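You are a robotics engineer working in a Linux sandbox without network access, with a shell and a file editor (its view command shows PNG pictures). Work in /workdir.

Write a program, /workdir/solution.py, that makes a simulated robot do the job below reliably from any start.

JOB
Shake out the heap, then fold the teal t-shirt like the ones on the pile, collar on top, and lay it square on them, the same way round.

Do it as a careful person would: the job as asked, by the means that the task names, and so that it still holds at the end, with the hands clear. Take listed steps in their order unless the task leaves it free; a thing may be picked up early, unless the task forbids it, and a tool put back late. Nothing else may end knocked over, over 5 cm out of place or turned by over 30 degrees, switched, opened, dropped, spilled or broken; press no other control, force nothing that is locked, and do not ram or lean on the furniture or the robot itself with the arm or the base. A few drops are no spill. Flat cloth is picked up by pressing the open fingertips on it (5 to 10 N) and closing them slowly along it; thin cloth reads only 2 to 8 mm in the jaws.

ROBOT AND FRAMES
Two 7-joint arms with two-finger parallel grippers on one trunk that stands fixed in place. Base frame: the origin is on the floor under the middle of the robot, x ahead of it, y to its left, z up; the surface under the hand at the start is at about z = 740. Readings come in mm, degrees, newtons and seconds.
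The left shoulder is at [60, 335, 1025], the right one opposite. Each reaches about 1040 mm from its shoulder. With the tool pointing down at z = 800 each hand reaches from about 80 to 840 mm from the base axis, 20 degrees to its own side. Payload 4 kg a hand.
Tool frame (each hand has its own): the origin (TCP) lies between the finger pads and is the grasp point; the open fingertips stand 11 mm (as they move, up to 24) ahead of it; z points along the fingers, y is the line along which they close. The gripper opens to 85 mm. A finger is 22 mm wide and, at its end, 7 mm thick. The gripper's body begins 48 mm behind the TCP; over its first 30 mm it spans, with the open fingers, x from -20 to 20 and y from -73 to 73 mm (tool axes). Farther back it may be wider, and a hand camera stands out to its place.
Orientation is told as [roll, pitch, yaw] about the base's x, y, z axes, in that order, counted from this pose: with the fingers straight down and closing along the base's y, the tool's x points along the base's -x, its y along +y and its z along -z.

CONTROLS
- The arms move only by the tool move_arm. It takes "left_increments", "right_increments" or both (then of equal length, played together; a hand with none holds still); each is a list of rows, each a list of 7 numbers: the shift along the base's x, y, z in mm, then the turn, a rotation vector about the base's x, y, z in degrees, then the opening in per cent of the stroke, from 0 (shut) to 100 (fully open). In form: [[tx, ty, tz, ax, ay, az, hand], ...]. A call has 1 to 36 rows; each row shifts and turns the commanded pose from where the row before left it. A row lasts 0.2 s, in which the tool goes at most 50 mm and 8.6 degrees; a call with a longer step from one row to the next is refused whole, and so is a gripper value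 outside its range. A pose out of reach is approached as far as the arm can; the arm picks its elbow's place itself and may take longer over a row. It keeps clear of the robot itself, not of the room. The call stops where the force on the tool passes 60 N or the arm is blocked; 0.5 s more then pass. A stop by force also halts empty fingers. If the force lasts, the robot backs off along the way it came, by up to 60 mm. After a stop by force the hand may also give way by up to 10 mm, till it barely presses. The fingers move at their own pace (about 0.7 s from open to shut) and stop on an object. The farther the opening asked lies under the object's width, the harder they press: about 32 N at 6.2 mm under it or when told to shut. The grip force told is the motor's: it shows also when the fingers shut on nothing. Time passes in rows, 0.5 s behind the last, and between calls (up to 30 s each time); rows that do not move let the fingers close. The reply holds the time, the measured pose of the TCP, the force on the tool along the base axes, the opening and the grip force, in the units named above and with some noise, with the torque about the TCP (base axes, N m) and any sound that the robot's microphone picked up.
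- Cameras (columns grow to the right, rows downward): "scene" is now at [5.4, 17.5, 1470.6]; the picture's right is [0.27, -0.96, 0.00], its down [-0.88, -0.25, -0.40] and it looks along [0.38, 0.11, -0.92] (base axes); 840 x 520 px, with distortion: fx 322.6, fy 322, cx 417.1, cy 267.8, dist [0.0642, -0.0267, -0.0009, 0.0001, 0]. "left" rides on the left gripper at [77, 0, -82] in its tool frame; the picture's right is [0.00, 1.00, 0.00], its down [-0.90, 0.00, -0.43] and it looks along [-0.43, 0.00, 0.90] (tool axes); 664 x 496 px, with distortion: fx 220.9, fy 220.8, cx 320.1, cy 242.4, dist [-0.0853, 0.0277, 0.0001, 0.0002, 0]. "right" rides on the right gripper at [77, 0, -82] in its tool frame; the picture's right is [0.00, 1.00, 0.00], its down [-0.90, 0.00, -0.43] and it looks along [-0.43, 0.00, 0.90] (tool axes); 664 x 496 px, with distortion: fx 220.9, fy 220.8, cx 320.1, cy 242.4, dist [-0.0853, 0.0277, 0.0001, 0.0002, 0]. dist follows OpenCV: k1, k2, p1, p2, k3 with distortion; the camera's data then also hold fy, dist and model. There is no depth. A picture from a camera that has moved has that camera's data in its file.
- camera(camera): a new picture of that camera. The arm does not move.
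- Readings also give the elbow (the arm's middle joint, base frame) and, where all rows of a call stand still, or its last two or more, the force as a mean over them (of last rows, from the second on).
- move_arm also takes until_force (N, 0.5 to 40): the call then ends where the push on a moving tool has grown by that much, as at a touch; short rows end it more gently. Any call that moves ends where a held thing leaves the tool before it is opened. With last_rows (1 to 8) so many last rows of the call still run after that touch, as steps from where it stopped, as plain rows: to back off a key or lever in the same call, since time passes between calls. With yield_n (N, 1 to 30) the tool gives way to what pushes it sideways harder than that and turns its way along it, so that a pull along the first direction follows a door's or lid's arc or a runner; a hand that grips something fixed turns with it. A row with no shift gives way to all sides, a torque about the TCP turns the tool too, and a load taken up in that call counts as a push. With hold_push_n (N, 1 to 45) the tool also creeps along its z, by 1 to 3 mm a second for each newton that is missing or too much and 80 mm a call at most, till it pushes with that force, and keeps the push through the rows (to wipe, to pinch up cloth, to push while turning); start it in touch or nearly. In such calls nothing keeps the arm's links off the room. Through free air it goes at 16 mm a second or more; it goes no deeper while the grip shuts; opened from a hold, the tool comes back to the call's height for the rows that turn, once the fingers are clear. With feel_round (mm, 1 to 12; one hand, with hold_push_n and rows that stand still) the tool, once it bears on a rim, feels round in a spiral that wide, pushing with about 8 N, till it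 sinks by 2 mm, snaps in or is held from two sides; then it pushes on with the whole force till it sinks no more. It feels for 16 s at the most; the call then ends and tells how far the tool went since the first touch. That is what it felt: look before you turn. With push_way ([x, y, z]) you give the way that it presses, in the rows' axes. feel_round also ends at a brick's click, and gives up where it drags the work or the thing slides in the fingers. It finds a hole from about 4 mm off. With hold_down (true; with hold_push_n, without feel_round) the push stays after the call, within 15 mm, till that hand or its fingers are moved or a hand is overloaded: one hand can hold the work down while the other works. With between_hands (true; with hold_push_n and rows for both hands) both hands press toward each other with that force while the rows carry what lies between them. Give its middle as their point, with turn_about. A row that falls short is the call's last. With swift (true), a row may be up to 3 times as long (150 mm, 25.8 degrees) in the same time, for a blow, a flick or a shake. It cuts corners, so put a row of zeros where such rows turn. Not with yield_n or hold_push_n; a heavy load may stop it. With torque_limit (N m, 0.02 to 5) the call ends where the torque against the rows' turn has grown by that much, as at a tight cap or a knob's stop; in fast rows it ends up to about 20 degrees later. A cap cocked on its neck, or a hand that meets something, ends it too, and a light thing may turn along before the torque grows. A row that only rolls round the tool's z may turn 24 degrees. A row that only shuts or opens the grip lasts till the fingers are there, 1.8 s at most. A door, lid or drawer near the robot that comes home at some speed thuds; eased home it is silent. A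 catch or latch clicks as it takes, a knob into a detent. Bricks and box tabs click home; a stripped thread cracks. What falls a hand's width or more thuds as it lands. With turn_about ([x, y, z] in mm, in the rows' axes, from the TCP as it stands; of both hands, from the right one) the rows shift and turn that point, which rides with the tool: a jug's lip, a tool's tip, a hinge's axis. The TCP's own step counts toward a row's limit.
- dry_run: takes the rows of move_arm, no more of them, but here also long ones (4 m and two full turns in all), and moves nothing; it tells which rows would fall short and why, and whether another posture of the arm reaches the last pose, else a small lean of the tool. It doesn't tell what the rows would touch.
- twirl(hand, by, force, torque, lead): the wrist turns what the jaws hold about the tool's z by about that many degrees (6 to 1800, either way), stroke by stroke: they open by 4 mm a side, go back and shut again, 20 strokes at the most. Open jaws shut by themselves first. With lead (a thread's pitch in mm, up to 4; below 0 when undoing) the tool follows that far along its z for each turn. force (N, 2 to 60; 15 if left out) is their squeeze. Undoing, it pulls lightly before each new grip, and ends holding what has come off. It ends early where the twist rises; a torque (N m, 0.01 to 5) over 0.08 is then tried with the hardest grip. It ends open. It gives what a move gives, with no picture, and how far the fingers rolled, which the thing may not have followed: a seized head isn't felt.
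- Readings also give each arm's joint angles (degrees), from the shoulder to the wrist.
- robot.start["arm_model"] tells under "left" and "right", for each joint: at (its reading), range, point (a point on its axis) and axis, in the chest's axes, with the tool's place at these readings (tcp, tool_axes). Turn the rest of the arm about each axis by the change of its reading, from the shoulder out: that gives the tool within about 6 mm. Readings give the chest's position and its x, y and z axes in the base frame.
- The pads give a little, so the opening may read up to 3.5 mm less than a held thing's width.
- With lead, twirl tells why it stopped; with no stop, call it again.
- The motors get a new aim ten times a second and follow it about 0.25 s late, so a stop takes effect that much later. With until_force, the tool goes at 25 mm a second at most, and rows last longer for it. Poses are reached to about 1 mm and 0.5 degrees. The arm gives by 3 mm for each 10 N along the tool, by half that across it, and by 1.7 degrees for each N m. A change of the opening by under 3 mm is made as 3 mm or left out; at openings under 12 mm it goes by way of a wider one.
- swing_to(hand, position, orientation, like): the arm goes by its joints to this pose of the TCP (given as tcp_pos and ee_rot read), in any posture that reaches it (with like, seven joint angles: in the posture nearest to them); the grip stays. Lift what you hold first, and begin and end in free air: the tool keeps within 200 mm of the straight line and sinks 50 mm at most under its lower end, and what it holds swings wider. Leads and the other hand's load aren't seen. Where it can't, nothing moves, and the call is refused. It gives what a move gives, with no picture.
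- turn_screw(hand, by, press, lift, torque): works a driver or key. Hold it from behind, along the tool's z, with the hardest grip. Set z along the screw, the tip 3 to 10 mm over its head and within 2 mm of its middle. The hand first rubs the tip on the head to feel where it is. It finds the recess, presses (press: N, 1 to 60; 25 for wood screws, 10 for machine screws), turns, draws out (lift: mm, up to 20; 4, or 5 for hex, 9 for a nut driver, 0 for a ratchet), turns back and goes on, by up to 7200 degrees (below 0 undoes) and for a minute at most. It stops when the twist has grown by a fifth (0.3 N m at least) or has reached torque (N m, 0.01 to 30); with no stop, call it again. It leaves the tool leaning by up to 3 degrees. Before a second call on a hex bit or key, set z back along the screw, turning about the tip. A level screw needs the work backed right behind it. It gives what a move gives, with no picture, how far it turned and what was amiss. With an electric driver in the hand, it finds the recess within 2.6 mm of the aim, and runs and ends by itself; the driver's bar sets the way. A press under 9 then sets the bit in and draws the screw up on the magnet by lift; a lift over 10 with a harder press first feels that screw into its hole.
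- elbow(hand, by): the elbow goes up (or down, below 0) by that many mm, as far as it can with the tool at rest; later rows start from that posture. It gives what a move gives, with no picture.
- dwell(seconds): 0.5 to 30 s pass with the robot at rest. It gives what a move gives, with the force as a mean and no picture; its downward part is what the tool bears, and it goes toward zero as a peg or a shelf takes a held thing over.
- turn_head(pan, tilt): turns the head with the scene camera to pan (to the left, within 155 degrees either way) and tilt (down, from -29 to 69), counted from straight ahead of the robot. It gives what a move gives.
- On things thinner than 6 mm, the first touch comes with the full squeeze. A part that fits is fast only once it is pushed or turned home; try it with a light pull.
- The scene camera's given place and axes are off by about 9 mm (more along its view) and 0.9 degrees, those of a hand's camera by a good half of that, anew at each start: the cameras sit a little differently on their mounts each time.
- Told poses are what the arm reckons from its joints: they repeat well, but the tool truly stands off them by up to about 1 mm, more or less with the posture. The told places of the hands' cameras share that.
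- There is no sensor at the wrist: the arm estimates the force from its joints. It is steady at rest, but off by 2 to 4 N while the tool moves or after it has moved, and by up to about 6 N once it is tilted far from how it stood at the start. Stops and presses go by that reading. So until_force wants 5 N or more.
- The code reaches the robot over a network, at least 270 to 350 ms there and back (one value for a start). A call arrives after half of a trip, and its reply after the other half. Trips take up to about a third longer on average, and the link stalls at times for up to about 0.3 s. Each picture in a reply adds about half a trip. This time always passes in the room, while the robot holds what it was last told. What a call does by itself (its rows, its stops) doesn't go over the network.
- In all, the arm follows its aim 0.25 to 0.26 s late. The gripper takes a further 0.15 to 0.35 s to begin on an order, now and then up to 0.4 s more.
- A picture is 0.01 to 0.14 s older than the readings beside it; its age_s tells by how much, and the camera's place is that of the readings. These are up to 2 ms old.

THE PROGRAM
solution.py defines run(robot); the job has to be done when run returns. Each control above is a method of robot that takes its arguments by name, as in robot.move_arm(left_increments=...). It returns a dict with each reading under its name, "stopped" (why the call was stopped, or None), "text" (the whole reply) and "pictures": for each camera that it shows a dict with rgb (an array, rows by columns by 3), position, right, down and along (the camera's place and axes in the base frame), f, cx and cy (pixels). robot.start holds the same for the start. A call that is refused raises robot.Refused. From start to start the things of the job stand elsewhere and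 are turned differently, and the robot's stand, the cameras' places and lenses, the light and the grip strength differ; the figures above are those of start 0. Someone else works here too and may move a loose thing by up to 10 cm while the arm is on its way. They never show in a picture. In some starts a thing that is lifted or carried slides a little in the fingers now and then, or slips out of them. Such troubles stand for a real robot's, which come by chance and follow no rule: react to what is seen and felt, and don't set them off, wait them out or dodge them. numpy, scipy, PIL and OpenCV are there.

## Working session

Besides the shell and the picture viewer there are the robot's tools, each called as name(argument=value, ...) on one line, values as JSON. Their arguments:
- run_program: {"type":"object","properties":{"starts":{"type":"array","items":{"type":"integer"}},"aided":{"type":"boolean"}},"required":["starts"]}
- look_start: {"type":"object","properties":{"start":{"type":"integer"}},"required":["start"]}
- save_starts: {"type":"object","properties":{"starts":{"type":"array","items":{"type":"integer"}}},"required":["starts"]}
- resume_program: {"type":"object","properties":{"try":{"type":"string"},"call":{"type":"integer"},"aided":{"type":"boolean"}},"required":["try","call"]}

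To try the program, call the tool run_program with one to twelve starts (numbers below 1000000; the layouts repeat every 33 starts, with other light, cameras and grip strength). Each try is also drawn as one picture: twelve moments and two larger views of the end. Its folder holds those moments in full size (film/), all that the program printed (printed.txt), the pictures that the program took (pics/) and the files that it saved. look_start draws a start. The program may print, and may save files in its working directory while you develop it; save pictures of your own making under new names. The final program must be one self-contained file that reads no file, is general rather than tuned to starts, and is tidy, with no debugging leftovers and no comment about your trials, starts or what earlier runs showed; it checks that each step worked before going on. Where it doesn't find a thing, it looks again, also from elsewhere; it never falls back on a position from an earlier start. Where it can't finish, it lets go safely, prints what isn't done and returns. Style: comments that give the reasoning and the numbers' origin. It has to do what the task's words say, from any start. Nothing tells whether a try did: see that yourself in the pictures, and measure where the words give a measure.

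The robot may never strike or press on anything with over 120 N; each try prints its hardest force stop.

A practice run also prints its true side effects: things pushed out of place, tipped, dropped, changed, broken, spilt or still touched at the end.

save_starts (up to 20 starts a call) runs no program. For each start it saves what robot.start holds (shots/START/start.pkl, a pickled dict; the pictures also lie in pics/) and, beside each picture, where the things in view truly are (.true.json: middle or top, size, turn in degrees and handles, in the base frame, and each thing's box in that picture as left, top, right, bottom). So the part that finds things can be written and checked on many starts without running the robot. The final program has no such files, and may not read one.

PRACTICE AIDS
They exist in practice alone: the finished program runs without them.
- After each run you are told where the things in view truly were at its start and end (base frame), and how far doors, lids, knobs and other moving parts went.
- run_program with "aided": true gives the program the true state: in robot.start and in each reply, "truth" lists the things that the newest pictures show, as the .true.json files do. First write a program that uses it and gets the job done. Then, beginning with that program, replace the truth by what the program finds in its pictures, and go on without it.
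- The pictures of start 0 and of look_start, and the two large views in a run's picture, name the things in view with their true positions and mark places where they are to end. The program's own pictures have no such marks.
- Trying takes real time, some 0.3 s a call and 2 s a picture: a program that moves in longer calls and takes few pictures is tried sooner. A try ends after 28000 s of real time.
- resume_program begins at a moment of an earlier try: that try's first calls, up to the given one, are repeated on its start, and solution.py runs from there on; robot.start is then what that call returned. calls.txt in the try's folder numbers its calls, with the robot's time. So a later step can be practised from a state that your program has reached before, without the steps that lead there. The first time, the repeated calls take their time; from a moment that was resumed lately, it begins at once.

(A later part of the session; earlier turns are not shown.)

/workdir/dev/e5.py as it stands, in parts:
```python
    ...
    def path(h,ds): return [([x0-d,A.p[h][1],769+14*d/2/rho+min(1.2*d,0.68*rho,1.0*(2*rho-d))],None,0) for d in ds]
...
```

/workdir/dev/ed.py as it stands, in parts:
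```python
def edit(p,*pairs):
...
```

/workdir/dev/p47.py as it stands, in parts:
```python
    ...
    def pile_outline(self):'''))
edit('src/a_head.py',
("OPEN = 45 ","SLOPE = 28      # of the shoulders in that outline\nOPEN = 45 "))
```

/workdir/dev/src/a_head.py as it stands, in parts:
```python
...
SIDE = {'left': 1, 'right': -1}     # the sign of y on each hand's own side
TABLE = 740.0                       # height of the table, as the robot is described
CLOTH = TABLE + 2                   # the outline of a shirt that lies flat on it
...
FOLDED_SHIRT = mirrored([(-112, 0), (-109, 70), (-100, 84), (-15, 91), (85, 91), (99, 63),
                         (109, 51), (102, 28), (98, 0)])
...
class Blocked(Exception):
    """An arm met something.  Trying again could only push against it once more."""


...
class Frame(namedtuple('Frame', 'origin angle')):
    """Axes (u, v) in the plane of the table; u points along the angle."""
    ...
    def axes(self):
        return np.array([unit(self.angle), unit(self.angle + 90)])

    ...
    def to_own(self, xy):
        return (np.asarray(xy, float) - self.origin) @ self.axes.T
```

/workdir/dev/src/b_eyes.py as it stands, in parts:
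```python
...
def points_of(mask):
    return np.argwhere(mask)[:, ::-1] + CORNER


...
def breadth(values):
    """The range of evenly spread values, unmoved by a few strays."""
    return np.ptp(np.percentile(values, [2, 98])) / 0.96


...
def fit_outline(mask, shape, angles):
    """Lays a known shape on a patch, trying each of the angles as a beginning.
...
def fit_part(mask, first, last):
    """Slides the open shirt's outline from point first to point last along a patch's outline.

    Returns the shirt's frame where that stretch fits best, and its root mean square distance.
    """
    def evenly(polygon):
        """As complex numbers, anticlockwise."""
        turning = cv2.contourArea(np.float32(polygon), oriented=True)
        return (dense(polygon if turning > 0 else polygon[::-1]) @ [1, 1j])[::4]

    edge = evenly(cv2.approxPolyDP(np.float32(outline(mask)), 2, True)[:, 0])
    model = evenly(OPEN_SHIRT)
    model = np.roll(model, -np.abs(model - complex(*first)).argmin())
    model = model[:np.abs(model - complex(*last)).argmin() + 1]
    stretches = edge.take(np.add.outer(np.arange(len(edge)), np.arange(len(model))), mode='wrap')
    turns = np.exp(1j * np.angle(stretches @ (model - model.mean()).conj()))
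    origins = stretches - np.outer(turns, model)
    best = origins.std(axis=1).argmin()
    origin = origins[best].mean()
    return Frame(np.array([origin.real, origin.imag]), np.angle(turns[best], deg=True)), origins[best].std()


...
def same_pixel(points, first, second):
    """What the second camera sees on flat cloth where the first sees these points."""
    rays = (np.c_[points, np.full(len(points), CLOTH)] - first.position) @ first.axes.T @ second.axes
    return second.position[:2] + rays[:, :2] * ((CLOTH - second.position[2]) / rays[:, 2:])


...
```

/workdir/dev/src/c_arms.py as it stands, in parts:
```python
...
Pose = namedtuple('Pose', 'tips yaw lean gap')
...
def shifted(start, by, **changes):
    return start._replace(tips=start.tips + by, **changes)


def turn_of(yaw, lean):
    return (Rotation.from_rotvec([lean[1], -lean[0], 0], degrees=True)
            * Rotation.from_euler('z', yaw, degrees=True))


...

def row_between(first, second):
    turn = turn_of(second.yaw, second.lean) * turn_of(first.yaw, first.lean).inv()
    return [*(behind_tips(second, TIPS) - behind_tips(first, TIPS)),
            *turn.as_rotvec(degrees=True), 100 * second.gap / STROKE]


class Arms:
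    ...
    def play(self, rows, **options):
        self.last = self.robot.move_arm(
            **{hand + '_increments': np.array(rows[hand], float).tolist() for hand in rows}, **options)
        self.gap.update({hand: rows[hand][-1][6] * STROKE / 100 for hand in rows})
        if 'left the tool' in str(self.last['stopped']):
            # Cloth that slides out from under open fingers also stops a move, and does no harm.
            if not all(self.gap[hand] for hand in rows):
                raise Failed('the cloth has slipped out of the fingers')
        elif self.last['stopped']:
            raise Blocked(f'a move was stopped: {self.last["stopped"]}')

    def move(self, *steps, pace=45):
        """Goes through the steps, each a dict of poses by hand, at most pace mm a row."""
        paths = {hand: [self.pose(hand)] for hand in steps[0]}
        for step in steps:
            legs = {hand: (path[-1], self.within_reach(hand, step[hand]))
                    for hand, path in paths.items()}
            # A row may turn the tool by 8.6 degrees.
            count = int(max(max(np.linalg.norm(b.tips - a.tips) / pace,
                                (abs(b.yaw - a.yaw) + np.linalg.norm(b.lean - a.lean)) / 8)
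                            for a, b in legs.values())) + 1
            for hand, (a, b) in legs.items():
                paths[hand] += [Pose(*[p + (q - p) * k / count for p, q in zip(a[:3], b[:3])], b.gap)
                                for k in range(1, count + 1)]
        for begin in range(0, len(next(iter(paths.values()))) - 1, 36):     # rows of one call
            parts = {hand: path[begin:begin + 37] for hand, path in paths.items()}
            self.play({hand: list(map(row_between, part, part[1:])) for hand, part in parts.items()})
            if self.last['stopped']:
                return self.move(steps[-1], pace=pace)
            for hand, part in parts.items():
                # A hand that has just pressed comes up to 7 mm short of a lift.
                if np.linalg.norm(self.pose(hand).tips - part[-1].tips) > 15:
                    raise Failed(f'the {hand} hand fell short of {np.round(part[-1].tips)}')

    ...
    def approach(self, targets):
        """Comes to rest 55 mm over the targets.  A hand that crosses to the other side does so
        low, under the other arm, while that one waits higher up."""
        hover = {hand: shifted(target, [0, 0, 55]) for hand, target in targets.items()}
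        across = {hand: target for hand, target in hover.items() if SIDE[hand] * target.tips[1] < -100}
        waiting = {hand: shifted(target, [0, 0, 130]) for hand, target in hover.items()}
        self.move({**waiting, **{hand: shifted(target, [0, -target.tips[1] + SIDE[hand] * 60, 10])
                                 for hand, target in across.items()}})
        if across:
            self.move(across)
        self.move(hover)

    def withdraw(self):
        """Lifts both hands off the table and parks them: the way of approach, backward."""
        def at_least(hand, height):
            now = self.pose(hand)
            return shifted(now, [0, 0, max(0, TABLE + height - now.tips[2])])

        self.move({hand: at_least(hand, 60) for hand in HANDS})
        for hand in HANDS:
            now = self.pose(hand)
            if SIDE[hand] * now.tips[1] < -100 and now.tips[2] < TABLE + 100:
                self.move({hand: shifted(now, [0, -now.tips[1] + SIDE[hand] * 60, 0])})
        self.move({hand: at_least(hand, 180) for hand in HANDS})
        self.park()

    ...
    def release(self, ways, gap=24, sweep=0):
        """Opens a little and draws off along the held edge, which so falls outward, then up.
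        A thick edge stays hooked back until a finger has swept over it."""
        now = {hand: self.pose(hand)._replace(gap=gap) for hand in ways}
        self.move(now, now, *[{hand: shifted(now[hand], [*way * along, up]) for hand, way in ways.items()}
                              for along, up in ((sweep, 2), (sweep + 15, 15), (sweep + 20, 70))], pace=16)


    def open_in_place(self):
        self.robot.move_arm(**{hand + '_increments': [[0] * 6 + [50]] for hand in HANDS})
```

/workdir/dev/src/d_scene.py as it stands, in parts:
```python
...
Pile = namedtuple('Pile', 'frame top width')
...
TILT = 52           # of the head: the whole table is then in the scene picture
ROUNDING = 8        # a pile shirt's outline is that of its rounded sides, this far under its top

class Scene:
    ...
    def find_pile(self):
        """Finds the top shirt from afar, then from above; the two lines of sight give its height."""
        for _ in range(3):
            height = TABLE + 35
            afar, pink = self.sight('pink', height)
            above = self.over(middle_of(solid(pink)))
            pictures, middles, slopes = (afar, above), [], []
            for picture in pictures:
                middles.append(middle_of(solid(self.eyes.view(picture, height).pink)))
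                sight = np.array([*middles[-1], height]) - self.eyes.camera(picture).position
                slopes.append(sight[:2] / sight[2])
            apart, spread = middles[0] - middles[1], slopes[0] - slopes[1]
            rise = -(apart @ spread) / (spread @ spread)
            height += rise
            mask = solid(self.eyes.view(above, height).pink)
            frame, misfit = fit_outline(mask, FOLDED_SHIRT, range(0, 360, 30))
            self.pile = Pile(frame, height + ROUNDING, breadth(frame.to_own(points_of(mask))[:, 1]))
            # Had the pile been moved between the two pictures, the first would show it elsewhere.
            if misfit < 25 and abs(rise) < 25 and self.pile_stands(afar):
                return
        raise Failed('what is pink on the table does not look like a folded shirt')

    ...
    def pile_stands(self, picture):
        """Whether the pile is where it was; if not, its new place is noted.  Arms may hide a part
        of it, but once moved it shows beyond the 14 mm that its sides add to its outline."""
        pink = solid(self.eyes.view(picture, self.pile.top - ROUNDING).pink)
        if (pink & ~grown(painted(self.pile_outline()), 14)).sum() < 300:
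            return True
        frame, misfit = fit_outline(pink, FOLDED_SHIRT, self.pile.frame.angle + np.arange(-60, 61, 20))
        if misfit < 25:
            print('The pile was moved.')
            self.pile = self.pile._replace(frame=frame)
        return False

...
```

```bash
cd /workdir/dev; cat src/e_job.py; cat build.py; ls /workdir /workdir/* | head -120
```

```text
# ------------------------------------------------------------------ choosing grips

# point: on the cloth's edge.  inward: the way onto the cloth.  depth: how far on it the inner
# finger stands.  turn: about the size of the hand's yaw.  level: what the fingers come down to.
Grip = namedtuple('Grip', 'point inward depth turn lean level', defaults=[(0, 0), TABLE])


def edge_point(mask, near, inward):
    """Where a finger (22 mm wide) that comes along inward past near first meets the cloth."""
    line = Frame(np.asarray(near, float), heading(inward))
    along, across = np.meshgrid(np.arange(-45, 46), np.arange(-10, 11), indexing='ij')
    met = mask[cells(line.to_base(np.stack([along, across], axis=-1)))].mean(axis=1) > 0.3
    if met[0] or not met.any():
        raise Failed(f'there is no edge of the shirt near {np.round(near)}')
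    return line.to_base([met.argmax() - 45, 0])


def corner_point(shirt, near, toward):
    """The outline's outermost point toward a direction, about near; all in the shirt's axes."""
    edge = shirt.frame.to_own(outline(shirt.mask))
    edge = edge[np.linalg.norm(edge - near, axis=1) < 45]
    if not len(edge):
        raise Failed('a corner of the shirt is not where its outline says')
    reach = edge @ toward
    return edge[reach > reach.max() - 2].mean(axis=0)


def farthest_apart(points):
    """The two of the points that lie farthest apart, the left one first."""
    pair = points[list(np.unravel_index(cdist(points, points).argmax(), 2 * [len(points)]))]
    return pair[np.argsort(-pair[:, 1])]


def extent(shirt):
    return np.linalg.norm(np.subtract(*farthest_apart(outline(shirt.mask)[::3])))


def by_shoulders(shirt):
    """The shirt's frame if its shoulders show, else None.  Lying flat, they fit within 6 mm."""
    if shirt.misfit < OPEN:
        return shirt.frame
    frame, misfit = fit_part(shirt.mask, (365, -220), (365, 220))
    return frame if misfit < 6 else None


def by_hem(shirt):
    """The same for the hem, whose corners curl a little more."""
    frame, misfit = fit_part(shirt.mask, (130, HEM_CORNER[1]), (130, -HEM_CORNER[1]))
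    return frame if misfit < 9 else None


def shoulder_grips(shirt):
    frame, grips = by_shoulders(shirt) or shirt.frame, {}
    for hand in HANDS:
        side = SIDE[hand] * np.sign(unit(frame.angle)[0])
        inward = -unit(frame.angle + side * SLOPE)
        near = frame.to_base(np.multiply(SHOULDER, [1, side]))
        turn = 90 + SIDE[hand] * nearest_turn(frame.angle, 0, 180)
        grips[hand] = Grip(edge_point(shirt.mask, near, inward), inward, 24, turn)
    return grips


def hem_grips(shirt):
    """Slantwise on the hem's corners, where front and back are sewn together."""
    shirt, grips = shirt._replace(frame=by_hem(shirt) or shirt.frame), {}
    for hand in HANDS:
        side = SIDE[hand] * np.sign(unit(shirt.frame.angle)[0])
        corner = corner_point(shirt, np.multiply(HEM_CORNER, [1, side]), [-1, side])
        grips[hand] = Grip(shirt.frame.to_base(corner), unit(shirt.frame.angle - side * 45), 32, 100)
    return grips


def tip_grip(shirt, tip):
    """On a point that stands out of the outline, closing toward the cloth next to it."""
    cloth = points_of(shirt.mask)
    nearby = cloth[np.linalg.norm(cloth - tip, axis=1) < 50].mean(axis=0)
    return Grip(tip, unit(heading(nearby - tip)), 32, 180)


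def folded_outline(low, high=np.inf, hem=0):
    """The shirt's outline once all beyond these v (low, high) and this u (hem) is folded in."""
    return np.clip(dense(OPEN_SHIRT), [hem, low], [np.inf, high])


# ------------------------------------------------------------------ the job

class Job:
    def __init__(self, robot):
        self.arms = Arms(robot)
        self.scene = Scene(robot, self.arms)
        self.left_to_do = ['shaking out', 'folding', 'laying on the pile']

    def work(self):
        """Whatever goes amiss, the shirt is let go and shaken out afresh."""
        self.scene.survey()
        stages = list(zip(self.left_to_do, (self.shake_out, self.fold, self.lay_on_pile)))
        for rounds_left in reversed(range(8)):
            try:
                for done, (_, stage) in enumerate(stages):
                    self.left_to_do = [name for name, _ in stages[done:]]
                    stage()
                off = self.scene.check_on_pile()
                print(f'The shirt lies folded on the pile, within {off:.0f} mm of its edges and size.')
                return
            except Failed as why:
                if not rounds_left:
                    raise
                print(f'Beginning again, as {why}.')
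                self.let_go()

    def let_go(self):
        """Lowers what the hands hold onto free table, opens them and parks them."""
        now = {hand: self.arms.pose(hand) for hand in HANDS}
        holding = [now[hand].tips for hand in HANDS if self.arms.holds(hand)]
        if holding:
            x, y, z = np.mean(holding, axis=0)
            ways = [(0, 0, TABLE + 25 - z)]
            if z > TABLE + 200 or y < self.scene.pile_outline()[:, 1].max():
                # Clear of the pile, then down along a slope, so that the cloth lies drawn out.
                high, aside = max(0, TABLE + 290 - z), -np.mean([p.tips[1] for p in now.values()])
                ways = [(0, 0, high), (600 - x, aside, high), (400 - x, aside, TABLE + 25 - z)]
            with suppress(Failed):      # cloth that slips out on the way is let go as well
                self.arms.move(*[{hand: shifted(now[hand], way) for hand in HANDS} for way in ways], pace=30)
        self.arms.release({hand: np.zeros(2) for hand in HANDS}, gap=AJAR)
        self.arms.withdraw()

    # -------------------------------------------------------------- gripping

    def set_down(self, targets, force, watch=True):
        """Presses the fingertips on the cloth; returns False if it was seen to move meanwhile."""
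        self.arms.approach(targets)
        if watch and not self.scene.undisturbed():
            return False
        self.arms.move(targets)
        self.arms.press(targets, force)
        return not watch or self.scene.undisturbed()

    def pinch(self, grips, force=7, margin=14, watch=True):
        """Takes hold of the cloth's edge, the outer finger beginning margin before it.

        Returns whether all hands hold; if not, they are open again.
        """
        span, down = max(grip.depth for grip in grips.values()) + margin, {}
        for hand, grip in grips.items():
            yaw = nearest_turn(heading(grip.inward) - 90, SIDE[hand] * grip.turn, 180)
            middle = grip.point + grip.inward * (grip.depth - span / 2)
            down[hand] = pose(middle, grip.level + 7, yaw, self.scene.lean_off_walls([middle], yaw, grip.lean), span)
        if not self.set_down(down, force, watch):
            return False
        self.arms.sweep_shut({hand: grip.inward for hand, grip in grips.items()}, force)
        if all(map(self.arms.holds, grips)):
            return True
        self.arms.release({hand: -grip.inward for hand, grip in grips.items()})
        return False

    def take_hold(self, look, choose_grips, **options):
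        """Looks, chooses the grips and pinches, until all hands hold."""
        for _ in range(4):
            shirt = look()
            grips = choose_grips(shirt)
            if self.pinch(grips, **options):
                return shirt, grips
            print('The shirt was moved or the fingers missed it; looking again.')
            self.arms.withdraw()
        raise Failed('the fingers do not get hold of the shirt')

    def free_edge(self, shirt):
        """The points of the shirt's outline at which a hand has room."""
        edge, table = outline(shirt.mask)[::3], self.scene.table
        edge = edge[np.all((edge > (table.front + 40, table.right + 90))
                           & (edge < (table.back - 60, table.left - 60)), axis=1)]
        if not len(edge):
            raise Failed('the shirt lies where the hands have no room')
        return edge

    def end_grips(self, shirt):
        return {hand: tip_grip(shirt, end) for hand, end in zip(HANDS, farthest_apart(self.free_edge(shirt)))}

    def single_grip(self, shirt):
        """On the shirt's left end.  A compact heap is so tall that only the side toward the
        camera shows where it truly is."""
        edge, middle = self.free_edge(shirt), middle_of(shirt.mask)
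        tip = farthest_apart(edge)[0]
        if extent(shirt) < 330:
            tip = edge[(np.linalg.norm(edge - middle, axis=1) - 0.6 * edge @ unit(heading(middle))).argmax()]
        # Fingers that open 46 mm may come down on the pile.
        on_pile = grown(painted(self.scene.pile_outline()), 30)[cells(tip)]
        grip = tip_grip(shirt, tip)._replace(level=self.scene.pile.top if on_pile else TABLE)
        return {'left' if tip[1] > -100 else 'right': grip}

    # -------------------------------------------------------------- shaking out

    def shake_out(self):
        """Leaves the shirt smooth and face down, its collar near.

        Hung from any point, a shirt's lowest point is a hem corner or a sleeve; hung from that,
        it is the opposite one.  Hung from both, it mostly lays its shoulders or its hem flat.
        """
        hung_by = None
        for _ in range(16):
            self.arms.park(90)
            shirt = self.scene.find_shirt()
            # Hung by the shoulders, it lands face down only if it now lies face up with the
            # collar far or face down with the collar near.  One hand swaps its left and right.
            backward = shirt.misfit < OPEN and shirt.face_up != (abs(shirt.frame.angle) < 90)
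            if hung_by == 'shoulders' and shirt.misfit < OPEN and not backward:
                return self.smooth()
            if hung_by != 'shoulders' and not backward and by_shoulders(shirt):
                # The held edges are turned toward the robot: the collar flops that way and so
                # lands face down too.  4 mm more on each side takes the sag out of the cloth.
                hung_by = 'shoulders'
                self.hang(shoulder_grips, turn=90 - SLOPE, wider=4)
            elif hung_by != 'hem' and not backward and by_hem(shirt):
                hung_by = 'hem'
                self.hang(hem_grips, turn=90, wider=2, scale=1.18)      # it hangs 430 mm, not 365
            elif hung_by == 'one hand' and extent(shirt) > 450:
                # Hem corner and sleeve lie 545 mm apart, less what curls at either end.
                hung_by = 'ends'
                self.hang(self.end_grips, turn=180, wider=-8)
            else:
                hung_by = 'one hand'
                self.draw_out()
        raise Failed('the heap does not come open')

    def draw_out(self):
        """Shakes the shirt in one hand and lays it slantwise, its lowest point far on the left."""
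        (hand,) = self.take_hold(self.scene.find_shirt, self.single_grip, watch=False)[1]
        table, other = self.scene.table, OTHER[hand]
        begin = np.array([table.back - 70, table.left - 100 if hand == 'left' else 40])
        end = np.array([table.front + 170, -100])

        def at(part, height):
            return {hand: pose(begin + part * (end - begin), TABLE + height, SIDE[hand] * 135)}

        # The left hand has less room to step aside, for the cabinet.
        self.arms.move({other: shifted(self.arms.parked(other), [0, 60 if other == 'left' else -200, 0])})
        self.arms.carry({hand: shifted(self.arms.pose(hand), [0, 0, 200 * (hand == 'right') + 60])}, pace=30)
        self.arms.carry(at(0.25, 570), at(0.2, 540), at(0.25, 570), at(0, 560))
        self.arms.carry(at(0, 520), at(0.32, 410), at(0.6, 280), at(0.8, 150), at(0.95, 50), at(1, 15), pace=35)
        self.arms.release({hand: unit(heading(end - begin))})
        self.arms.withdraw()

    def hang(self, choose_grips, turn, wider, scale=1):
        """Lifts the shirt with both hands, shakes it and draws it down toward the robot."""
        self.take_hold(self.scene.find_shirt, choose_grips)
        held, table = {hand: self.arms.pose(hand) for hand in HANDS}, self.scene.table
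        across = held['left'].tips - held['right'].tips
        half = np.linalg.norm(across) / 2 + wider
        yaw = {hand: nearest_turn(SIDE[hand] * turn, now.yaw + 90 - heading(across), 180)
               for hand, now in held.items()}
        # As near the middle as leaves room for a finger between the sleeve and the pile,
        # and for a hand between the other sleeve and the cabinet.
        middle = min(max(0, self.scene.pile_outline()[:, 1].max() + SLEEVE_TIP[1] + 40),
                     table.left - SLEEVE_TIP[1] - 80)

        def at(from_wall, height, lean=0):
            return {hand: pose((table.back - scale * from_wall, middle + SIDE[hand] * half),
                               TABLE + scale * height, yaw[hand], (lean, 0)) for hand in HANDS}

        self.arms.carry({hand: shifted(now, [0, 0, 40]) for hand, now in held.items()}, pace=21)
        # It hangs 365 mm below the fingers.  They point ahead, or the wrists would be out of reach.
        self.arms.carry(at(255, 440, 30), *[at(225, 410, 30), at(255, 440, 30)] * 2)
        # The hem touches down before the wall.  From there the hands stay so far from it that
        # the cloth is just taut and draws the hem along by some 6 cm, which smooths it.
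        self.arms.carry(at(62, 395, 42), at(62, 372, 42), at(112, 340, 36), at(175, 300, 28),
                        at(274, 240, 15), pace=30)
        self.arms.carry(at(337, 180, 8), at(402, 110), at(450, 40), at(470, 10), pace=28)
        self.arms.release({hand: np.array([-0.3, 0]) for hand in HANDS})
        self.arms.withdraw()

    def smooth(self):
        """The part above the grips flops over while the shirt hangs and lands with a pleat behind
        it.  One hand holds the hem down while the other draws that pleat out at the neck; then
        both stroke the shoulders toward the robot and a little apart."""
        self.arms.park(180)
        for _ in range(6):
            shirt = self.scene.expect('an open shirt', OPEN_SHIRT, OPEN)
            way = unit(shirt.frame.angle)
            hem = edge_point(shirt.mask, shirt.frame.origin, way)
            neck = edge_point(shirt.mask, shirt.frame.to_base(NECK) - 10 * way, -way)
            slack = NECK[0] - (neck - hem) @ way
            if slack > 7:
                targets = {'left': pose(hem + 70 * way, TABLE + 6, 180, (12, 0), 66),
                           'right': pose(neck - 30 * way, TABLE + 6, -180, gap=66)}
                # The knit gives a little; stretched much further it rises in wrinkles lengthwise.
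                shifts = {'left': 0 * way, 'right': (slack + 6) * way}
            else:
                shoulders = {hand: shirt.frame.to_base([420, -SIDE[hand] * 115]) for hand in HANDS}
                targets = {hand: pose(edge_point(shirt.mask, near, -way) - 34 * way,
                                      TABLE + 8, SIDE[hand] * 180, gap=50)
                           for hand, near in shoulders.items()}
                # This also brings the hem to where both hands reach it with upright fingers.
                travel = max(15, hem[0] - (self.scene.table.back - 142))
                shifts = {hand: travel * way + (0, SIDE[hand] * 5) for hand in HANDS}
            stroked = self.set_down(targets, 6)
            if stroked:
                self.arms.stroke(shifts, 6)
                self.arms.lift_off(HANDS)
            self.arms.withdraw()
            if stroked and slack <= 7:
                return
        raise Failed('the shirt does not lie smooth')

    # -------------------------------------------------------------- folding

    def fold(self):
        # The side folds open by a few millimetres when the packet is lifted.
        half = self.scene.pile.width / 2 - 4
        # The sleeve's seam makes a wide bend that takes up more cloth; the second one, lying
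        # over the first, opens more.
        self.fold_side('left', OPEN_SHIRT, half + 1, half + 14)
        self.fold_side('right', folded_outline(low=-half), half + 1, half + 7)
        self.fold_hem(folded_outline(-half, half))

    def fold_side(self, far, shape, hem_crease, sleeve_crease):
        """Folds one side in, about a line this far from the middle at the hem and at the sleeve.
        The hand of that side takes the hem's corner, the other the sleeve."""
        near = OTHER[far]
        side = -SIDE[far]       # with the collar near, v runs to the robot's right

        def look():
            # The near arm crosses under the far one, whose elbow makes room for it.
            self.arms.park(180)
            self.arms.take_posture(far, ELBOW_OUT)
            return self.scene.expect('a shirt that lies flat', shape, 30)

        def ends(shirt):
            inward = unit(shirt.frame.angle - side * 90)
            hem = corner_point(shirt, np.multiply(HEM_CORNER, [1, side]), [-1, side])
            tip = corner_point(shirt, np.multiply(SLEEVE_TIP, [1, side]), [0, side])
            # The whole width of the finger is to be on the cloth; the sleeve's tip is pointed.
            return {far: Grip(edge_point(shirt.mask, shirt.frame.to_base(hem + [18, 0]), inward),
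                              inward, 22, 180, (15, 0)),
                    near: Grip(shirt.frame.to_base(tip), inward, 30, 180)}

        shirt, grips = self.take_hold(look, ends)
        crease = {far: hem_crease, near: sleeve_crease}
        held = {hand: self.arms.pose(hand) for hand in grips}

        def swung(angle):
            """On an ellipse, so that the flap stays slack and does not lift the rest.  The fingers
            tip toward the crease, as the flap hangs from them."""
            step = {}
            for hand, now in held.items():
                radius = side * shirt.frame.to_own(now.tips[:2])[1] - crease[hand]
                (cosine, sine), inward = unit(angle), grips[hand].inward
                step[hand] = pose(now.tips[:2] + inward * radius * (1 - cosine),
                                  TABLE + 7 + 11 * angle / 180 + 0.75 * radius * sine, now.yaw,
                                  grips[hand].lean - inward * min(angle / 3, 25 if hand == near else 15))
            return step

        self.arms.carry(*map(swung, range(15, 91, 15)))
        self.arms.carry(*map(swung, range(105, 181, 15)))
        self.arms.release({hand: grip.inward for hand, grip in grips.items()})
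        self.arms.withdraw()

    def fold_hem(self, shape):
        """Folds the hem up to just short of the neck, where it stays hidden."""
        depth = 38      # the hem's four layers need a deep grip

        def hem(shirt):
            inward, across = shirt.frame.axes
            # The hands stand as near each other as their bodies allow, leaning apart.  Leaning
            # ahead keeps the outer finger on the table while the inner one is on the cloth.
            return {hand: Grip(edge_point(shirt.mask, shirt.frame.to_base([0, -SIDE[hand] * 56]), inward),
                               inward, depth, 270, 6 * SIDE[hand] * across + 8 * inward, TABLE + 3)
                    for hand in HANDS}

        self.arms.park(270)
        shirt, grips = self.take_hold(lambda: self.scene.expect('a strip', shape, 25, CLOTH + 4), hem,
                                      force=9, margin=16)
        way = unit(shirt.frame.angle)
        neck = edge_point(shirt.mask, shirt.frame.to_base(NECK), -way)
        held = {hand: self.arms.pose(hand) for hand in HANDS}
        # The hem lands past the fingers by the grip's depth; 11 mm short of the neck, it makes
        # the packet as long as those on the pile.
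        length = (neck - (held['left'].tips + held['right'].tips)[:2] / 2) @ way - depth - 11

        def swung(part):
            """Low enough for the strip to stay slack; it ends above the folded sleeves."""
            gone = part * length
            height = 7 + 21 * part + min(1.2 * gone, 0.34 * length, length - gone)
            return {hand: pose(now.tips[:2] + way * gone, TABLE + height, now.yaw, grips[hand].lean)
                    for hand, now in held.items()}

        self.arms.carry(*map(swung, (0.05, 0.285, 0.5)), pace=30)
        self.arms.carry(*map(swung, (0.66, 1)), pace=30)
        self.arms.release({hand: way for hand in HANDS}, sweep=45)
        self.arms.withdraw()

    # -------------------------------------------------------------- laying on the pile

    def lay_on_pile(self):
        """Lifts the packet by its fold, which holds all its layers, and draws it onto the pile."""
        scene, fold = self.scene, NECK[0] / 2
        shape = folded_outline(-scene.pile.width / 2, scene.pile.width / 2, fold)

        def fold_grips(shirt):
            inward = unit(shirt.frame.angle)
            edges = {hand: edge_point(shirt.mask, shirt.frame.to_base([fold, -SIDE[hand] * 62]), inward)
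                     for hand in HANDS}
            # Grips on a line square to the packet let it hang straight.
            middle = (edges['left'] + edges['right']) / 2
            return {hand: Grip(edge + inward * ((middle - edge) @ inward), inward, 34, 270, 5 * inward)
                    for hand, edge in edges.items()}

        shirt, _ = self.take_hold(lambda: scene.expect('a packet', shape, 25, CLOTH + 8), fold_grips,
                                  force=9, margin=18)
        left, right = [self.arms.pose(hand).tips[:2] for hand in HANDS]
        start = Frame((left + right) / 2, nearest_turn(shirt.frame.angle + 180, 0))
        half = np.linalg.norm(left - right) / 2
        along = start.to_own(points_of(shirt.mask))[:, 0]
        hanging, length = -along.min(), np.ptp(along)

        def at(frame, u, z, v=0, lean=(0, 0)):
            return {hand: pose(frame.to_base([u, v + SIDE[hand] * half]), z,
                               frame.angle + SIDE[hand] * 270, lean) for hand in HANDS}

        def over_pile(part, height):
            """The hands after this part of their way along the pile.  The collar is set down
            12 mm too far and drawn home, so that it trails and does not curl under."""
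            frame = scene.pile.frame
            lean = scene.lean_off_walls(frame.to_base([[130, -half], [-140, -half]]), yaw=-270)
            # The collar hangs aside the way the fingers point: by 4 mm as the left hand leans
            # to reach so far, and by 0.4 mm more for each degree that both lean to the wall.
            aside = (4 - 0.4 * lean[1]) * (1 - part)
            return at(frame, length / 2 + 12 - part * (hanging + 12), scene.pile.top + height, aside, lean)

        self.arms.carry(at(start, -5, TABLE + 40), at(start, -25, TABLE + 100), pace=30)
        self.arms.carry(at(start, -70, TABLE + 190), pace=30)
        for _ in range(4):
            # Once with the whole pile in view, and again at the last moment.
            self.arms.carry(at(start, -70, TABLE + 290), pace=30)
            scene.pile_stands(scene.eyes.take('scene'))
            self.arms.carry(over_pile(-0.05, hanging + 50), over_pile(-0.05, hanging + 20), pace=35)
            if scene.pile_stands(scene.eyes.take('scene')):
                break
        else:
            raise Failed('the pile does not stay in one place')
        # On an arc that keeps the packet just taut; it is 20 mm thick at the fold.
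        self.arms.carry(over_pile(0.1, hanging - 16), over_pile(0.525, 0.6 * hanging), pace=20)
        self.arms.carry(over_pile(0.875, 48), over_pile(1, 20), pace=20)
        self.arms.release({hand: -unit(scene.pile.frame.angle) for hand in HANDS}, gap=AJAR, sweep=30)
        self.arms.withdraw()


def run(robot):
    job = Job(robot)
    try:
        job.work()
    except (Failed, Blocked, robot.Refused) as why:
        print(f'Not done: {", ".join(job.left_to_do)}; {why}.')
        try:
            job.let_go()
        except (Failed, Blocked, robot.Refused):
            job.arms.open_in_place()
"""build.py final | build.py [from=RUN call=N] [first=K] [last=K] [script=FILE]"""
import sys,glob,pickle
src=''.join(open(p).read() for p in sorted(glob.glob('/workdir/dev/src/*.py')))
if sys.argv[1:]!=['final']:
    A=dict(a.split('=') for a in sys.argv[1:]); C={k:int(A[k]) for k in('most','call') if k in A}
    if 'from' in A: C['state']=pickle.load(open(f"/workdir/runs/{A[chr(102)+chr(114)+chr(111)+chr(109)]}/state.pkl",'rb'))
    if 'script' in A: C['script']=open(A['script']).read()
    src+=f'\nCFG={C!r}\n'+open('/workdir/dev/wrap.py').read()
open('/workdir/solution.py','w').write(src); compile(src,'s','exec')
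/workdir/solution.py

/workdir:
dev
pics
runs
shots
solution.py
start0

/workdir/dev:
build.py
col.py
crop.py
e.jpg
e1.py
e10.py
e2.py
e3.py
e4.py
e5.py
e6.py
e7.py
e8.py
e9.py
ed.py
end.py
ext.py
fin.py
gaps.sh
gv.py
h1.py
h2.py
h3.py
hang.py
heap0.py
hem.py
hg.py
hv.py
kin.py
last.py
lib0.py
m0.jpg
m1.jpg
m2.jpg
mont.py
o.png
off.py
old
ov.py
p47.py
p48.py
p49.py
pk.py
pk2.py
raw.py
s.jpg
seq.py
sheet.py
sq.py
src
states.pkl
t.jpg
t1.py
t2.py
t3.py
t4.py
t5.py
t6.py
t7.py
t8.py
t9.py
tab.py
te.py
tp.py
vis.py
wrap.py
x1.py
x2.py
x3.py
x4.py
x5.py
x6.py

/workdir/pics:

/workdir/runs:
002_start1
004_start0
005_start0
006_start0
007_start0
007_start29
008_start0
009_start0
010_start0
011_start0
012_start0
013_start0
014_start0
018_start21
018_start25
018_start3
018_start30
019_start21
019_start25
019_start3
020_start1
020_start21
020_start25
020_start30
021_start1
021_start21
021_start25
021_start30
022_start30
023_start30
024_start1
024_start30
025_start1
```

```bash
cd /workdir/dev; cat ed.py; cat wrap.py; cat end.py; cat t6.py; awk 'length>100{print FILENAME": "FNR": "length}' src/*.py
```

```text
def edit(p,*pairs):
    p='/workdir/dev/'+p; s=open(p).read()
    for a,b in pairs:
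        if isinstance(a,tuple):
            assert s.count(a[0])==1,(a,s.count(a[0])); i=s.index(a[0]); j=s.index(a[1],i); s=s[:i]+b+s[j:]
        else:
            assert s.count(a)==1,(a,s.count(a)); s=s.replace(a,b)
    open(p,'w').write(s)


# ======================================================= practice wrapper
import time as _time, pickle as _pickle, traceback as _tb, sys as _sys
_LOG=open('log.txt','w'); _T0=_time.time()
def log(*a): print(*a,file=_LOG,flush=True)
def _r(x,n=0): 
    x=np.round(np.array(x,float),n); return (x if n else x.astype(int)).tolist()
class Enough(Exception): pass
class Spy:
    over=False
    def __init__(s,robot): s._r=robot; s.start=robot.start; s.Refused=robot.Refused; s.truth=None; s.n=CFG.get('call',0); s.minel=0
    def __getattr__(s,name):
        f=getattr(s._r,name)
        def call(**kw):
            fr=_sys._getframe(1); st=[]
            while fr and len(st)<5:
                if fr.f_code.co_name not in('play','<lambda>','<listcomp>','<dictcomp>','wrapped'): st.append(fr.f_code.co_name)
                fr=fr.f_back
            if s.n-CFG.get('call',0)>=CFG.get('most',330) and not(s.over and name=='camera'): s.over=True; raise Enough()
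            l=f(**kw); s.n+=1
            if l.get('truth'): s.truth={t['name']:t for t in l['truth']}
            head=f"#{s.n} {l.get('clock',0):.0f}s {_time.time()-_T0:.0f}r {name} {'<'.join(st[:3])} {kw.get('camera','')} {l.get('stopped') or ''}"
            if name=='camera':
                t=(s.truth or {}).get('teal t-shirt') if l.get('truth') else None
                log(head,*([[_r(c) for c in t['own_corners']],'neck',_r(t['neck']),'c',_r(t['centre']),'top',t['top_z'],'open',t['lies_open']] if t else []))
            else:
                log(head,*[f"\n    {h[0]} p{_r(l[h+'_tcp_pos'])} r{_r(l[h+'_ee_rot'])} f{_r(l[h+'_force'])} gap{l[h+'_finger_gap']} gf{l[h+'_grasp_force']:.0f} j{_r(l[h+'_joint angles'])} el{_r(l[h+'_elbow'])}" for h in HANDS if name!='move_arm' or h+'_increments' in kw])
                s.minel=min(s.minel,l['right_elbow'][1]) if s.n>8 else 0
            return l
        return call
def _hook(cls,name,after):
    f=getattr(cls,name)
    def wrapped(self,*a,**k):
        r=f(self,*a,**k); after(self,r,*a); return r
    setattr(cls,name,wrapped)
def _both(*a): print(*a); log(*a)
_hook(Scene,'find_shirt',lambda j,r,*a:log(f'   shirt {_r(r.frame.origin)} {r.frame.angle:.1f} misfit {r.misfit:.0f} area {r.mask.sum()} up {r.face_up}'))
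_hook(Eyes,'calibrate',lambda e,r,*a:log(f'   calib {r:.2f}',{k:_r(v,1) for k,v in e.error.items()}))
def _state(j,*a):
    p=j.pile; t=(j.robot.truth or {}).get('folded pink t-shirt')
    log(f'pile {_r(p.frame.origin)} a{p.frame.angle:.1f} top{p.top:.0f} w{p.width:.0f} table {_r(j.table)}', f"true {_r(t['centre'])} {t['yaw']+90}" if t else '')
    _pickle.dump(dict(error={k:v.tolist() for k,v in j.eyes.error.items()},tint={k:list(map(float,v)) for k,v in j.eyes.tint.items()},table=list(map(float,j.table)),
        pile=[p.frame.origin.tolist(),float(p.frame.angle),float(p.top),float(p.width)]),open('state.pkl','wb'))
_hook(Scene,'survey',_state)
for _n in('draw_out','smooth','fold_side','fold_hem','lay_on_pile','let_go'):
    _hook(Job,_n,lambda j,r,*a,_n=_n:log(f'== {_n} done at call {j.arms.robot.n}, {j.arms.last["clock"]:.0f}s, {_time.time()-_T0:.0f}r'))
_hang=Job.hang
def _h(j,choose,*a,**k):
    log('== hang by',choose.__name__); _hang(j,choose,*a,**k)
Job.hang=_h
_print=print
def print(*a,**k):
    _print(*a,**k)
    if not k: _print('!!',*a,file=_LOG,flush=True)
def _both(*a): print(*a)
_run=run
def run(robot):
    spy=Spy(robot)
    if 'state' in CFG:
        def survey(c):
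            S=CFG['state']; c.eyes.error={k:np.array(v) for k,v in S['error'].items()}; c.eyes.tint=S['tint']; c.table=Table(*S['table'])
            c.pile=Pile(Frame(np.array(S['pile'][0]),S['pile'][1]),*S['pile'][2:]); _state(c)
        Scene.survey=survey
    if 'script' in CFG:
        j=Job(spy); j.scene.survey(); j.scene.survey=lambda:0; G=globals(); G.update(j=j,spy=spy)
        try: exec(CFG['script'],G)
        except (Failed,Blocked,robot.Refused,Enough) as why: print('Not done:',repr(why)); log(_tb.format_exc())
    else:
        try: _run(spy)
        except Enough: print('practice limit on calls reached')
    spy.camera(camera='scene'); log('right elbow min y',spy.minel)
"""end.py RUNGLOB... : the end from the right camera (pile outline red) and from the scene camera"""
exec(open('/workdir/dev/off.py').read())
import re
ims=[]
for d in sum([sorted(glob.glob(f'/workdir/runs/{a}*')) for a in sys.argv[1:]],[]):
    run=os.path.basename(d); T=open(d+'/log.txt').read()
    if 'lay_on_pile done' not in T: print(run,'not done'); continue
    E,S=eyes_of(run); r=[]
    F=Frame(np.array(S['pile'][0]),S['pile'][1]); last=lambda n:pic(run,os.path.basename(sorted(glob.glob(f'{d}/pics/*_{n}.png'))[-1])[:3])
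    k=solid(E.view(last('right'),798).teal); uv=F.to_own(points_of(k)); (cx,cy),(a,b),t=cv2.minAreaRect(uv.astype('f4'))
    if t>45: a,b,t=b,a,t-90
    print(f'{run:16s} u {uv[:,0].min():.0f}..{uv[:,0].max():.0f} v {uv[:,1].min():.0f}..{uv[:,1].max():.0f} rect {a:.0f}x{b:.0f} turn {t:.1f} fill {k.sum()/a/b:.2f}',re.findall(r'neck .*',T)[-1:] )
    im,mp=patch(E.top_view(last('right'),798),F,-150,150,-140,140,1.); cv2.polylines(im,[mp(FOLDED_SHIRT)],True,(0,0,255),1); r.append(im)
    im,mp=patch(E.top_view(last('scene'),785),F,-150,150,-150,130,1.); r.append(im)
    im=(255*(np.hstack(r)/255.)**.75).astype('u1'); cv2.putText(im,run,(5,16),0,.55,(0,0,255),2); ims.append(im)
n=2 if len(ims)<5 else 3
if len(ims)==1:n=1
while len(ims)%n: ims.append(ims[0]*0)
cv2.imwrite('/workdir/dev/s.jpg',np.vstack([np.hstack(ims[i:i+n]) for i in range(0,len(ims),n)]),[1,88])
exec(open('/workdir/dev/off.py').read())
import re
R=[]
for d in sum([sorted(glob.glob(f'/workdir/runs/{a}*')) for a in sys.argv[1:]],[]):
    run=os.path.basename(d); T=open(d+'/log.txt').read()
    if 'lay_on_pile done' not in T: continue
    E,S=eyes_of(run); F=Frame(np.array(S['pile'][0]),S['pile'][1]); last=lambda n:pic(run,os.path.basename(sorted(glob.glob(f'{d}/pics/*_{n}.png'))[-1])[:3])
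    sh=[(float(a),float(b),nearest_turn(float(c),180)) for a,b,c in re.findall(r'shirt \[(-?\d+), (-?\d+)\] (-?[\d.]+)',T)]
    t=E.view(last('right'),800).teal; k=solid(t); uv=F.to_own(points_of(k)); pr=F.to_own(points_of(k&~t))
    def side(lo,hi): q=uv[(uv[:,0]>lo)&(uv[:,0]<hi),1]; return np.percentile(q,[0.3,99.7])
    top,bot=side(50,85),side(-100,-60)
    r=[sh[-4][2]-180,sh[-2][2]-180,sh[-1][2]-180,S['pile'][0][1],S['pile'][1],S['table'][3]-S['pile'][0][1],*top,*bot,pr[:,1].mean(),top.mean(),bot.mean()]; R.append(r)
    print(run,' '.join(f'{x:7.1f}' for x in r))
R=np.array(R); print('open strip packet piley pilea wall top- top+ bot- bot+ print topmid botmid'); print(R.mean(0).round(1)); print(R.std(0).round(1))
print([round(np.corrcoef(x,R[:,-2])[0,1],2) for x in list(R.T[:6])+[R[:,2]-R[:,1],R[:,2]-R[:,0]]])
src/b_eyes.py: 110: 108
src/b_eyes.py: 126: 101
src/c_arms.py: 81: 103
src/c_arms.py: 101: 101
src/c_arms.py: 105: 101
src/c_arms.py: 142: 103
src/c_arms.py: 206: 106
src/c_arms.py: 207: 106
src/d_scene.py: 57: 101
src/d_scene.py: 118: 103
src/d_scene.py: 148: 101
src/e_job.py: 70: 101
src/e_job.py: 104: 103
src/e_job.py: 124: 109
src/e_job.py: 148: 117
src/e_job.py: 178: 110
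src/e_job.py: 186: 109
src/e_job.py: 237: 106
src/e_job.py: 238: 109
src/e_job.py: 240: 112
src/e_job.py: 350: 105
src/e_job.py: 366: 106
src/e_job.py: 371: 102
src/e_job.py: 401: 104
src/e_job.py: 405: 103
src/e_job.py: 408: 101
src/e_job.py: 428: 107
src/e_job.py: 444: 102
```

```bash
cd /workdir/dev; mkdir -p old/v053; cp src/*.py old/v053/; cat > /tmp/e.py <<'EOF'
import sys; sys.path.insert(0,'/workdir/dev')
from ed import edit
edit('src/a_head.py',
 ('"""An arm met something.  Trying again could only push against it once more."""',
  '"""A move was stopped by force.  The job is begun again only once after that, so that the\n    arm does not keep pushing against whatever it may have met."""'))
edit('src/b_eyes.py',
 ("    return Frame(np.array([origin.real, origin.imag]), np.angle(turns[best], deg=True)), origins[best].std()",
  "    frame = Frame(np.array([origin.real, origin.imag]), np.angle(turns[best], deg=True))\n    return frame, origins[best].std()"),
 ("    rays = (np.c_[points, np.full(len(points), CLOTH)] - first.position) @ first.axes.T @ second.axes\n",
  "    sights = np.c_[points, np.full(len(points), CLOTH)] - first.position\n    rays = sights @ first.axes.T @ second.axes\n"))
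edit('src/c_arms.py',
 ("""        self.last = self.robot.move_arm(
            **{hand + '_increments': np.array(rows[hand], float).tolist() for hand in rows}, **options)
""","""        increments = {hand + '_increments': np.array(rows[hand], float).tolist() for hand in rows}
        self.last = self.robot.move_arm(**increments, **options)
"""),
 ("""                paths[hand] += [Pose(*[p + (q - p) * k / count for p, q in zip(a[:3], b[:3])], b.gap)
                                for k in range(1, count + 1)]
""","""                paths[hand] += [between(a, b, k / count) for k in range(1, count + 1)]
"""),
 ("""def turn_of(yaw, lean):""","""def between(first, second, part):
    \"\"\"The pose after this part of the way; the fingers have the second opening at once.\"\"\"
    return Pose(*[a + (b - a) * part for a, b in zip(first[:3], second[:3])], second.gap)


def turn_of(yaw, lean):"""),
 ("""            self.play({hand: list(map(row_between, part, part[1:])) for hand, part in parts.items()})
""","""            self.play({hand: list(map(row_between, part, part[1:]))
                       for hand, part in parts.items()})
"""),
 ("""        across = {hand: target for hand, target in hover.items() if SIDE[hand] * target.tips[1] < -100}
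""","""        across = {hand: target for hand, target in hover.items() if crosses(hand, target)}
"""),
 ("""            if SIDE[hand] * now.tips[1] < -100 and now.tips[2] < TABLE + 100:""",
  """            if crosses(hand, now) and now.tips[2] < TABLE + 100:"""),
 ("""def row_between(first, second):""","""def crosses(hand, target):
    \"\"\"Whether the pose lies so far on the other side that the arm passes under the other.\"\"\"
    return SIDE[hand] * target.tips[1] < -100


def row_between(first, second):"""),
 (("        self.move(now, now, *[","    def open_in_place"),
  """        self.move(now, now,
                  *[{hand: shifted(now[hand], [*way * along, up]) for hand, way in ways.items()}
                    for along, up in ((sweep, 2), (sweep + 15, 15), (sweep + 20, 70))], pace=16)

"""))
edit('src/d_scene.py',
 ("""            self.pile = Pile(frame, height + ROUNDING, breadth(frame.to_own(points_of(mask))[:, 1]))
""","""            width = breadth(frame.to_own(points_of(mask))[:, 1])
            self.pile = Pile(frame, height + ROUNDING, width)
""") if 0 else ("xxxx","xxxx") if 0 else ("ROUNDING = 8 ","ROUNDING = 8 "),
 ("""        frame, misfit = fit_outline(pink, FOLDED_SHIRT, self.pile.frame.angle + np.arange(-60, 61, 20))
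""","""        angles = self.pile.frame.angle + np.arange(-60, 61, 20)
        frame, misfit = fit_outline(pink, FOLDED_SHIRT, angles)
"""))
EOF
python3 /tmp/e.py; awk 'length>100{print FILENAME": "FNR": "$0}' src/*.py
```

```text
src/d_scene.py: 57:         """Finds the top shirt from afar, then from above; the two lines of sight give its height."""
src/d_scene.py: 149:         teal = self.eyes.view(picture, self.pile.top + 20).teal     # the packet's sides, half way up
src/e_job.py: 70:         grips[hand] = Grip(shirt.frame.to_base(corner), unit(shirt.frame.angle - side * 45), 32, 100)
src/e_job.py: 104:                 print(f'The shirt lies folded on the pile, within {off:.0f} mm of its edges and size.')
src/e_job.py: 124:                 self.arms.move(*[{hand: shifted(now[hand], way) for hand in HANDS} for way in ways], pace=30)
src/e_job.py: 148:             down[hand] = pose(middle, grip.level + 7, yaw, self.scene.lean_off_walls([middle], yaw, grip.lean), span)
src/e_job.py: 178:         return {hand: tip_grip(shirt, end) for hand, end in zip(HANDS, farthest_apart(self.free_edge(shirt)))}
src/e_job.py: 186:             tip = edge[(np.linalg.norm(edge - middle, axis=1) - 0.6 * edge @ unit(heading(middle))).argmax()]
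src/e_job.py: 237:         self.arms.move({other: shifted(self.arms.parked(other), [0, 60 if other == 'left' else -200, 0])})
src/e_job.py: 238:         self.arms.carry({hand: shifted(self.arms.pose(hand), [0, 0, 200 * (hand == 'right') + 60])}, pace=30)
src/e_job.py: 240:         self.arms.carry(at(0, 520), at(0.32, 410), at(0.6, 280), at(0.8, 150), at(0.95, 50), at(1, 15), pace=35)
src/e_job.py: 350:                                   grips[hand].lean - inward * min(angle / 3, 25 if hand == near else 15))
src/e_job.py: 366:             return {hand: Grip(edge_point(shirt.mask, shirt.frame.to_base([0, -SIDE[hand] * 56]), inward),
src/e_job.py: 371:         shirt, grips = self.take_hold(lambda: self.scene.expect('a strip', shape, 25, CLOTH + 4), hem,
src/e_job.py: 401:             edges = {hand: edge_point(shirt.mask, shirt.frame.to_base([fold, -SIDE[hand] * 62]), inward)
src/e_job.py: 405:             return {hand: Grip(edge + inward * ((middle - edge) @ inward), inward, 34, 270, 5 * inward)
src/e_job.py: 408:         shirt, _ = self.take_hold(lambda: scene.expect('a packet', shape, 25, CLOTH + 8), fold_grips,
src/e_job.py: 428:             return at(frame, length / 2 + 12 - part * (hanging + 12), scene.pile.top + height, aside, lean)
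src/e_job.py: 444:         self.arms.release({hand: -unit(scene.pile.frame.angle) for hand in HANDS}, gap=AJAR, sweep=30)
```

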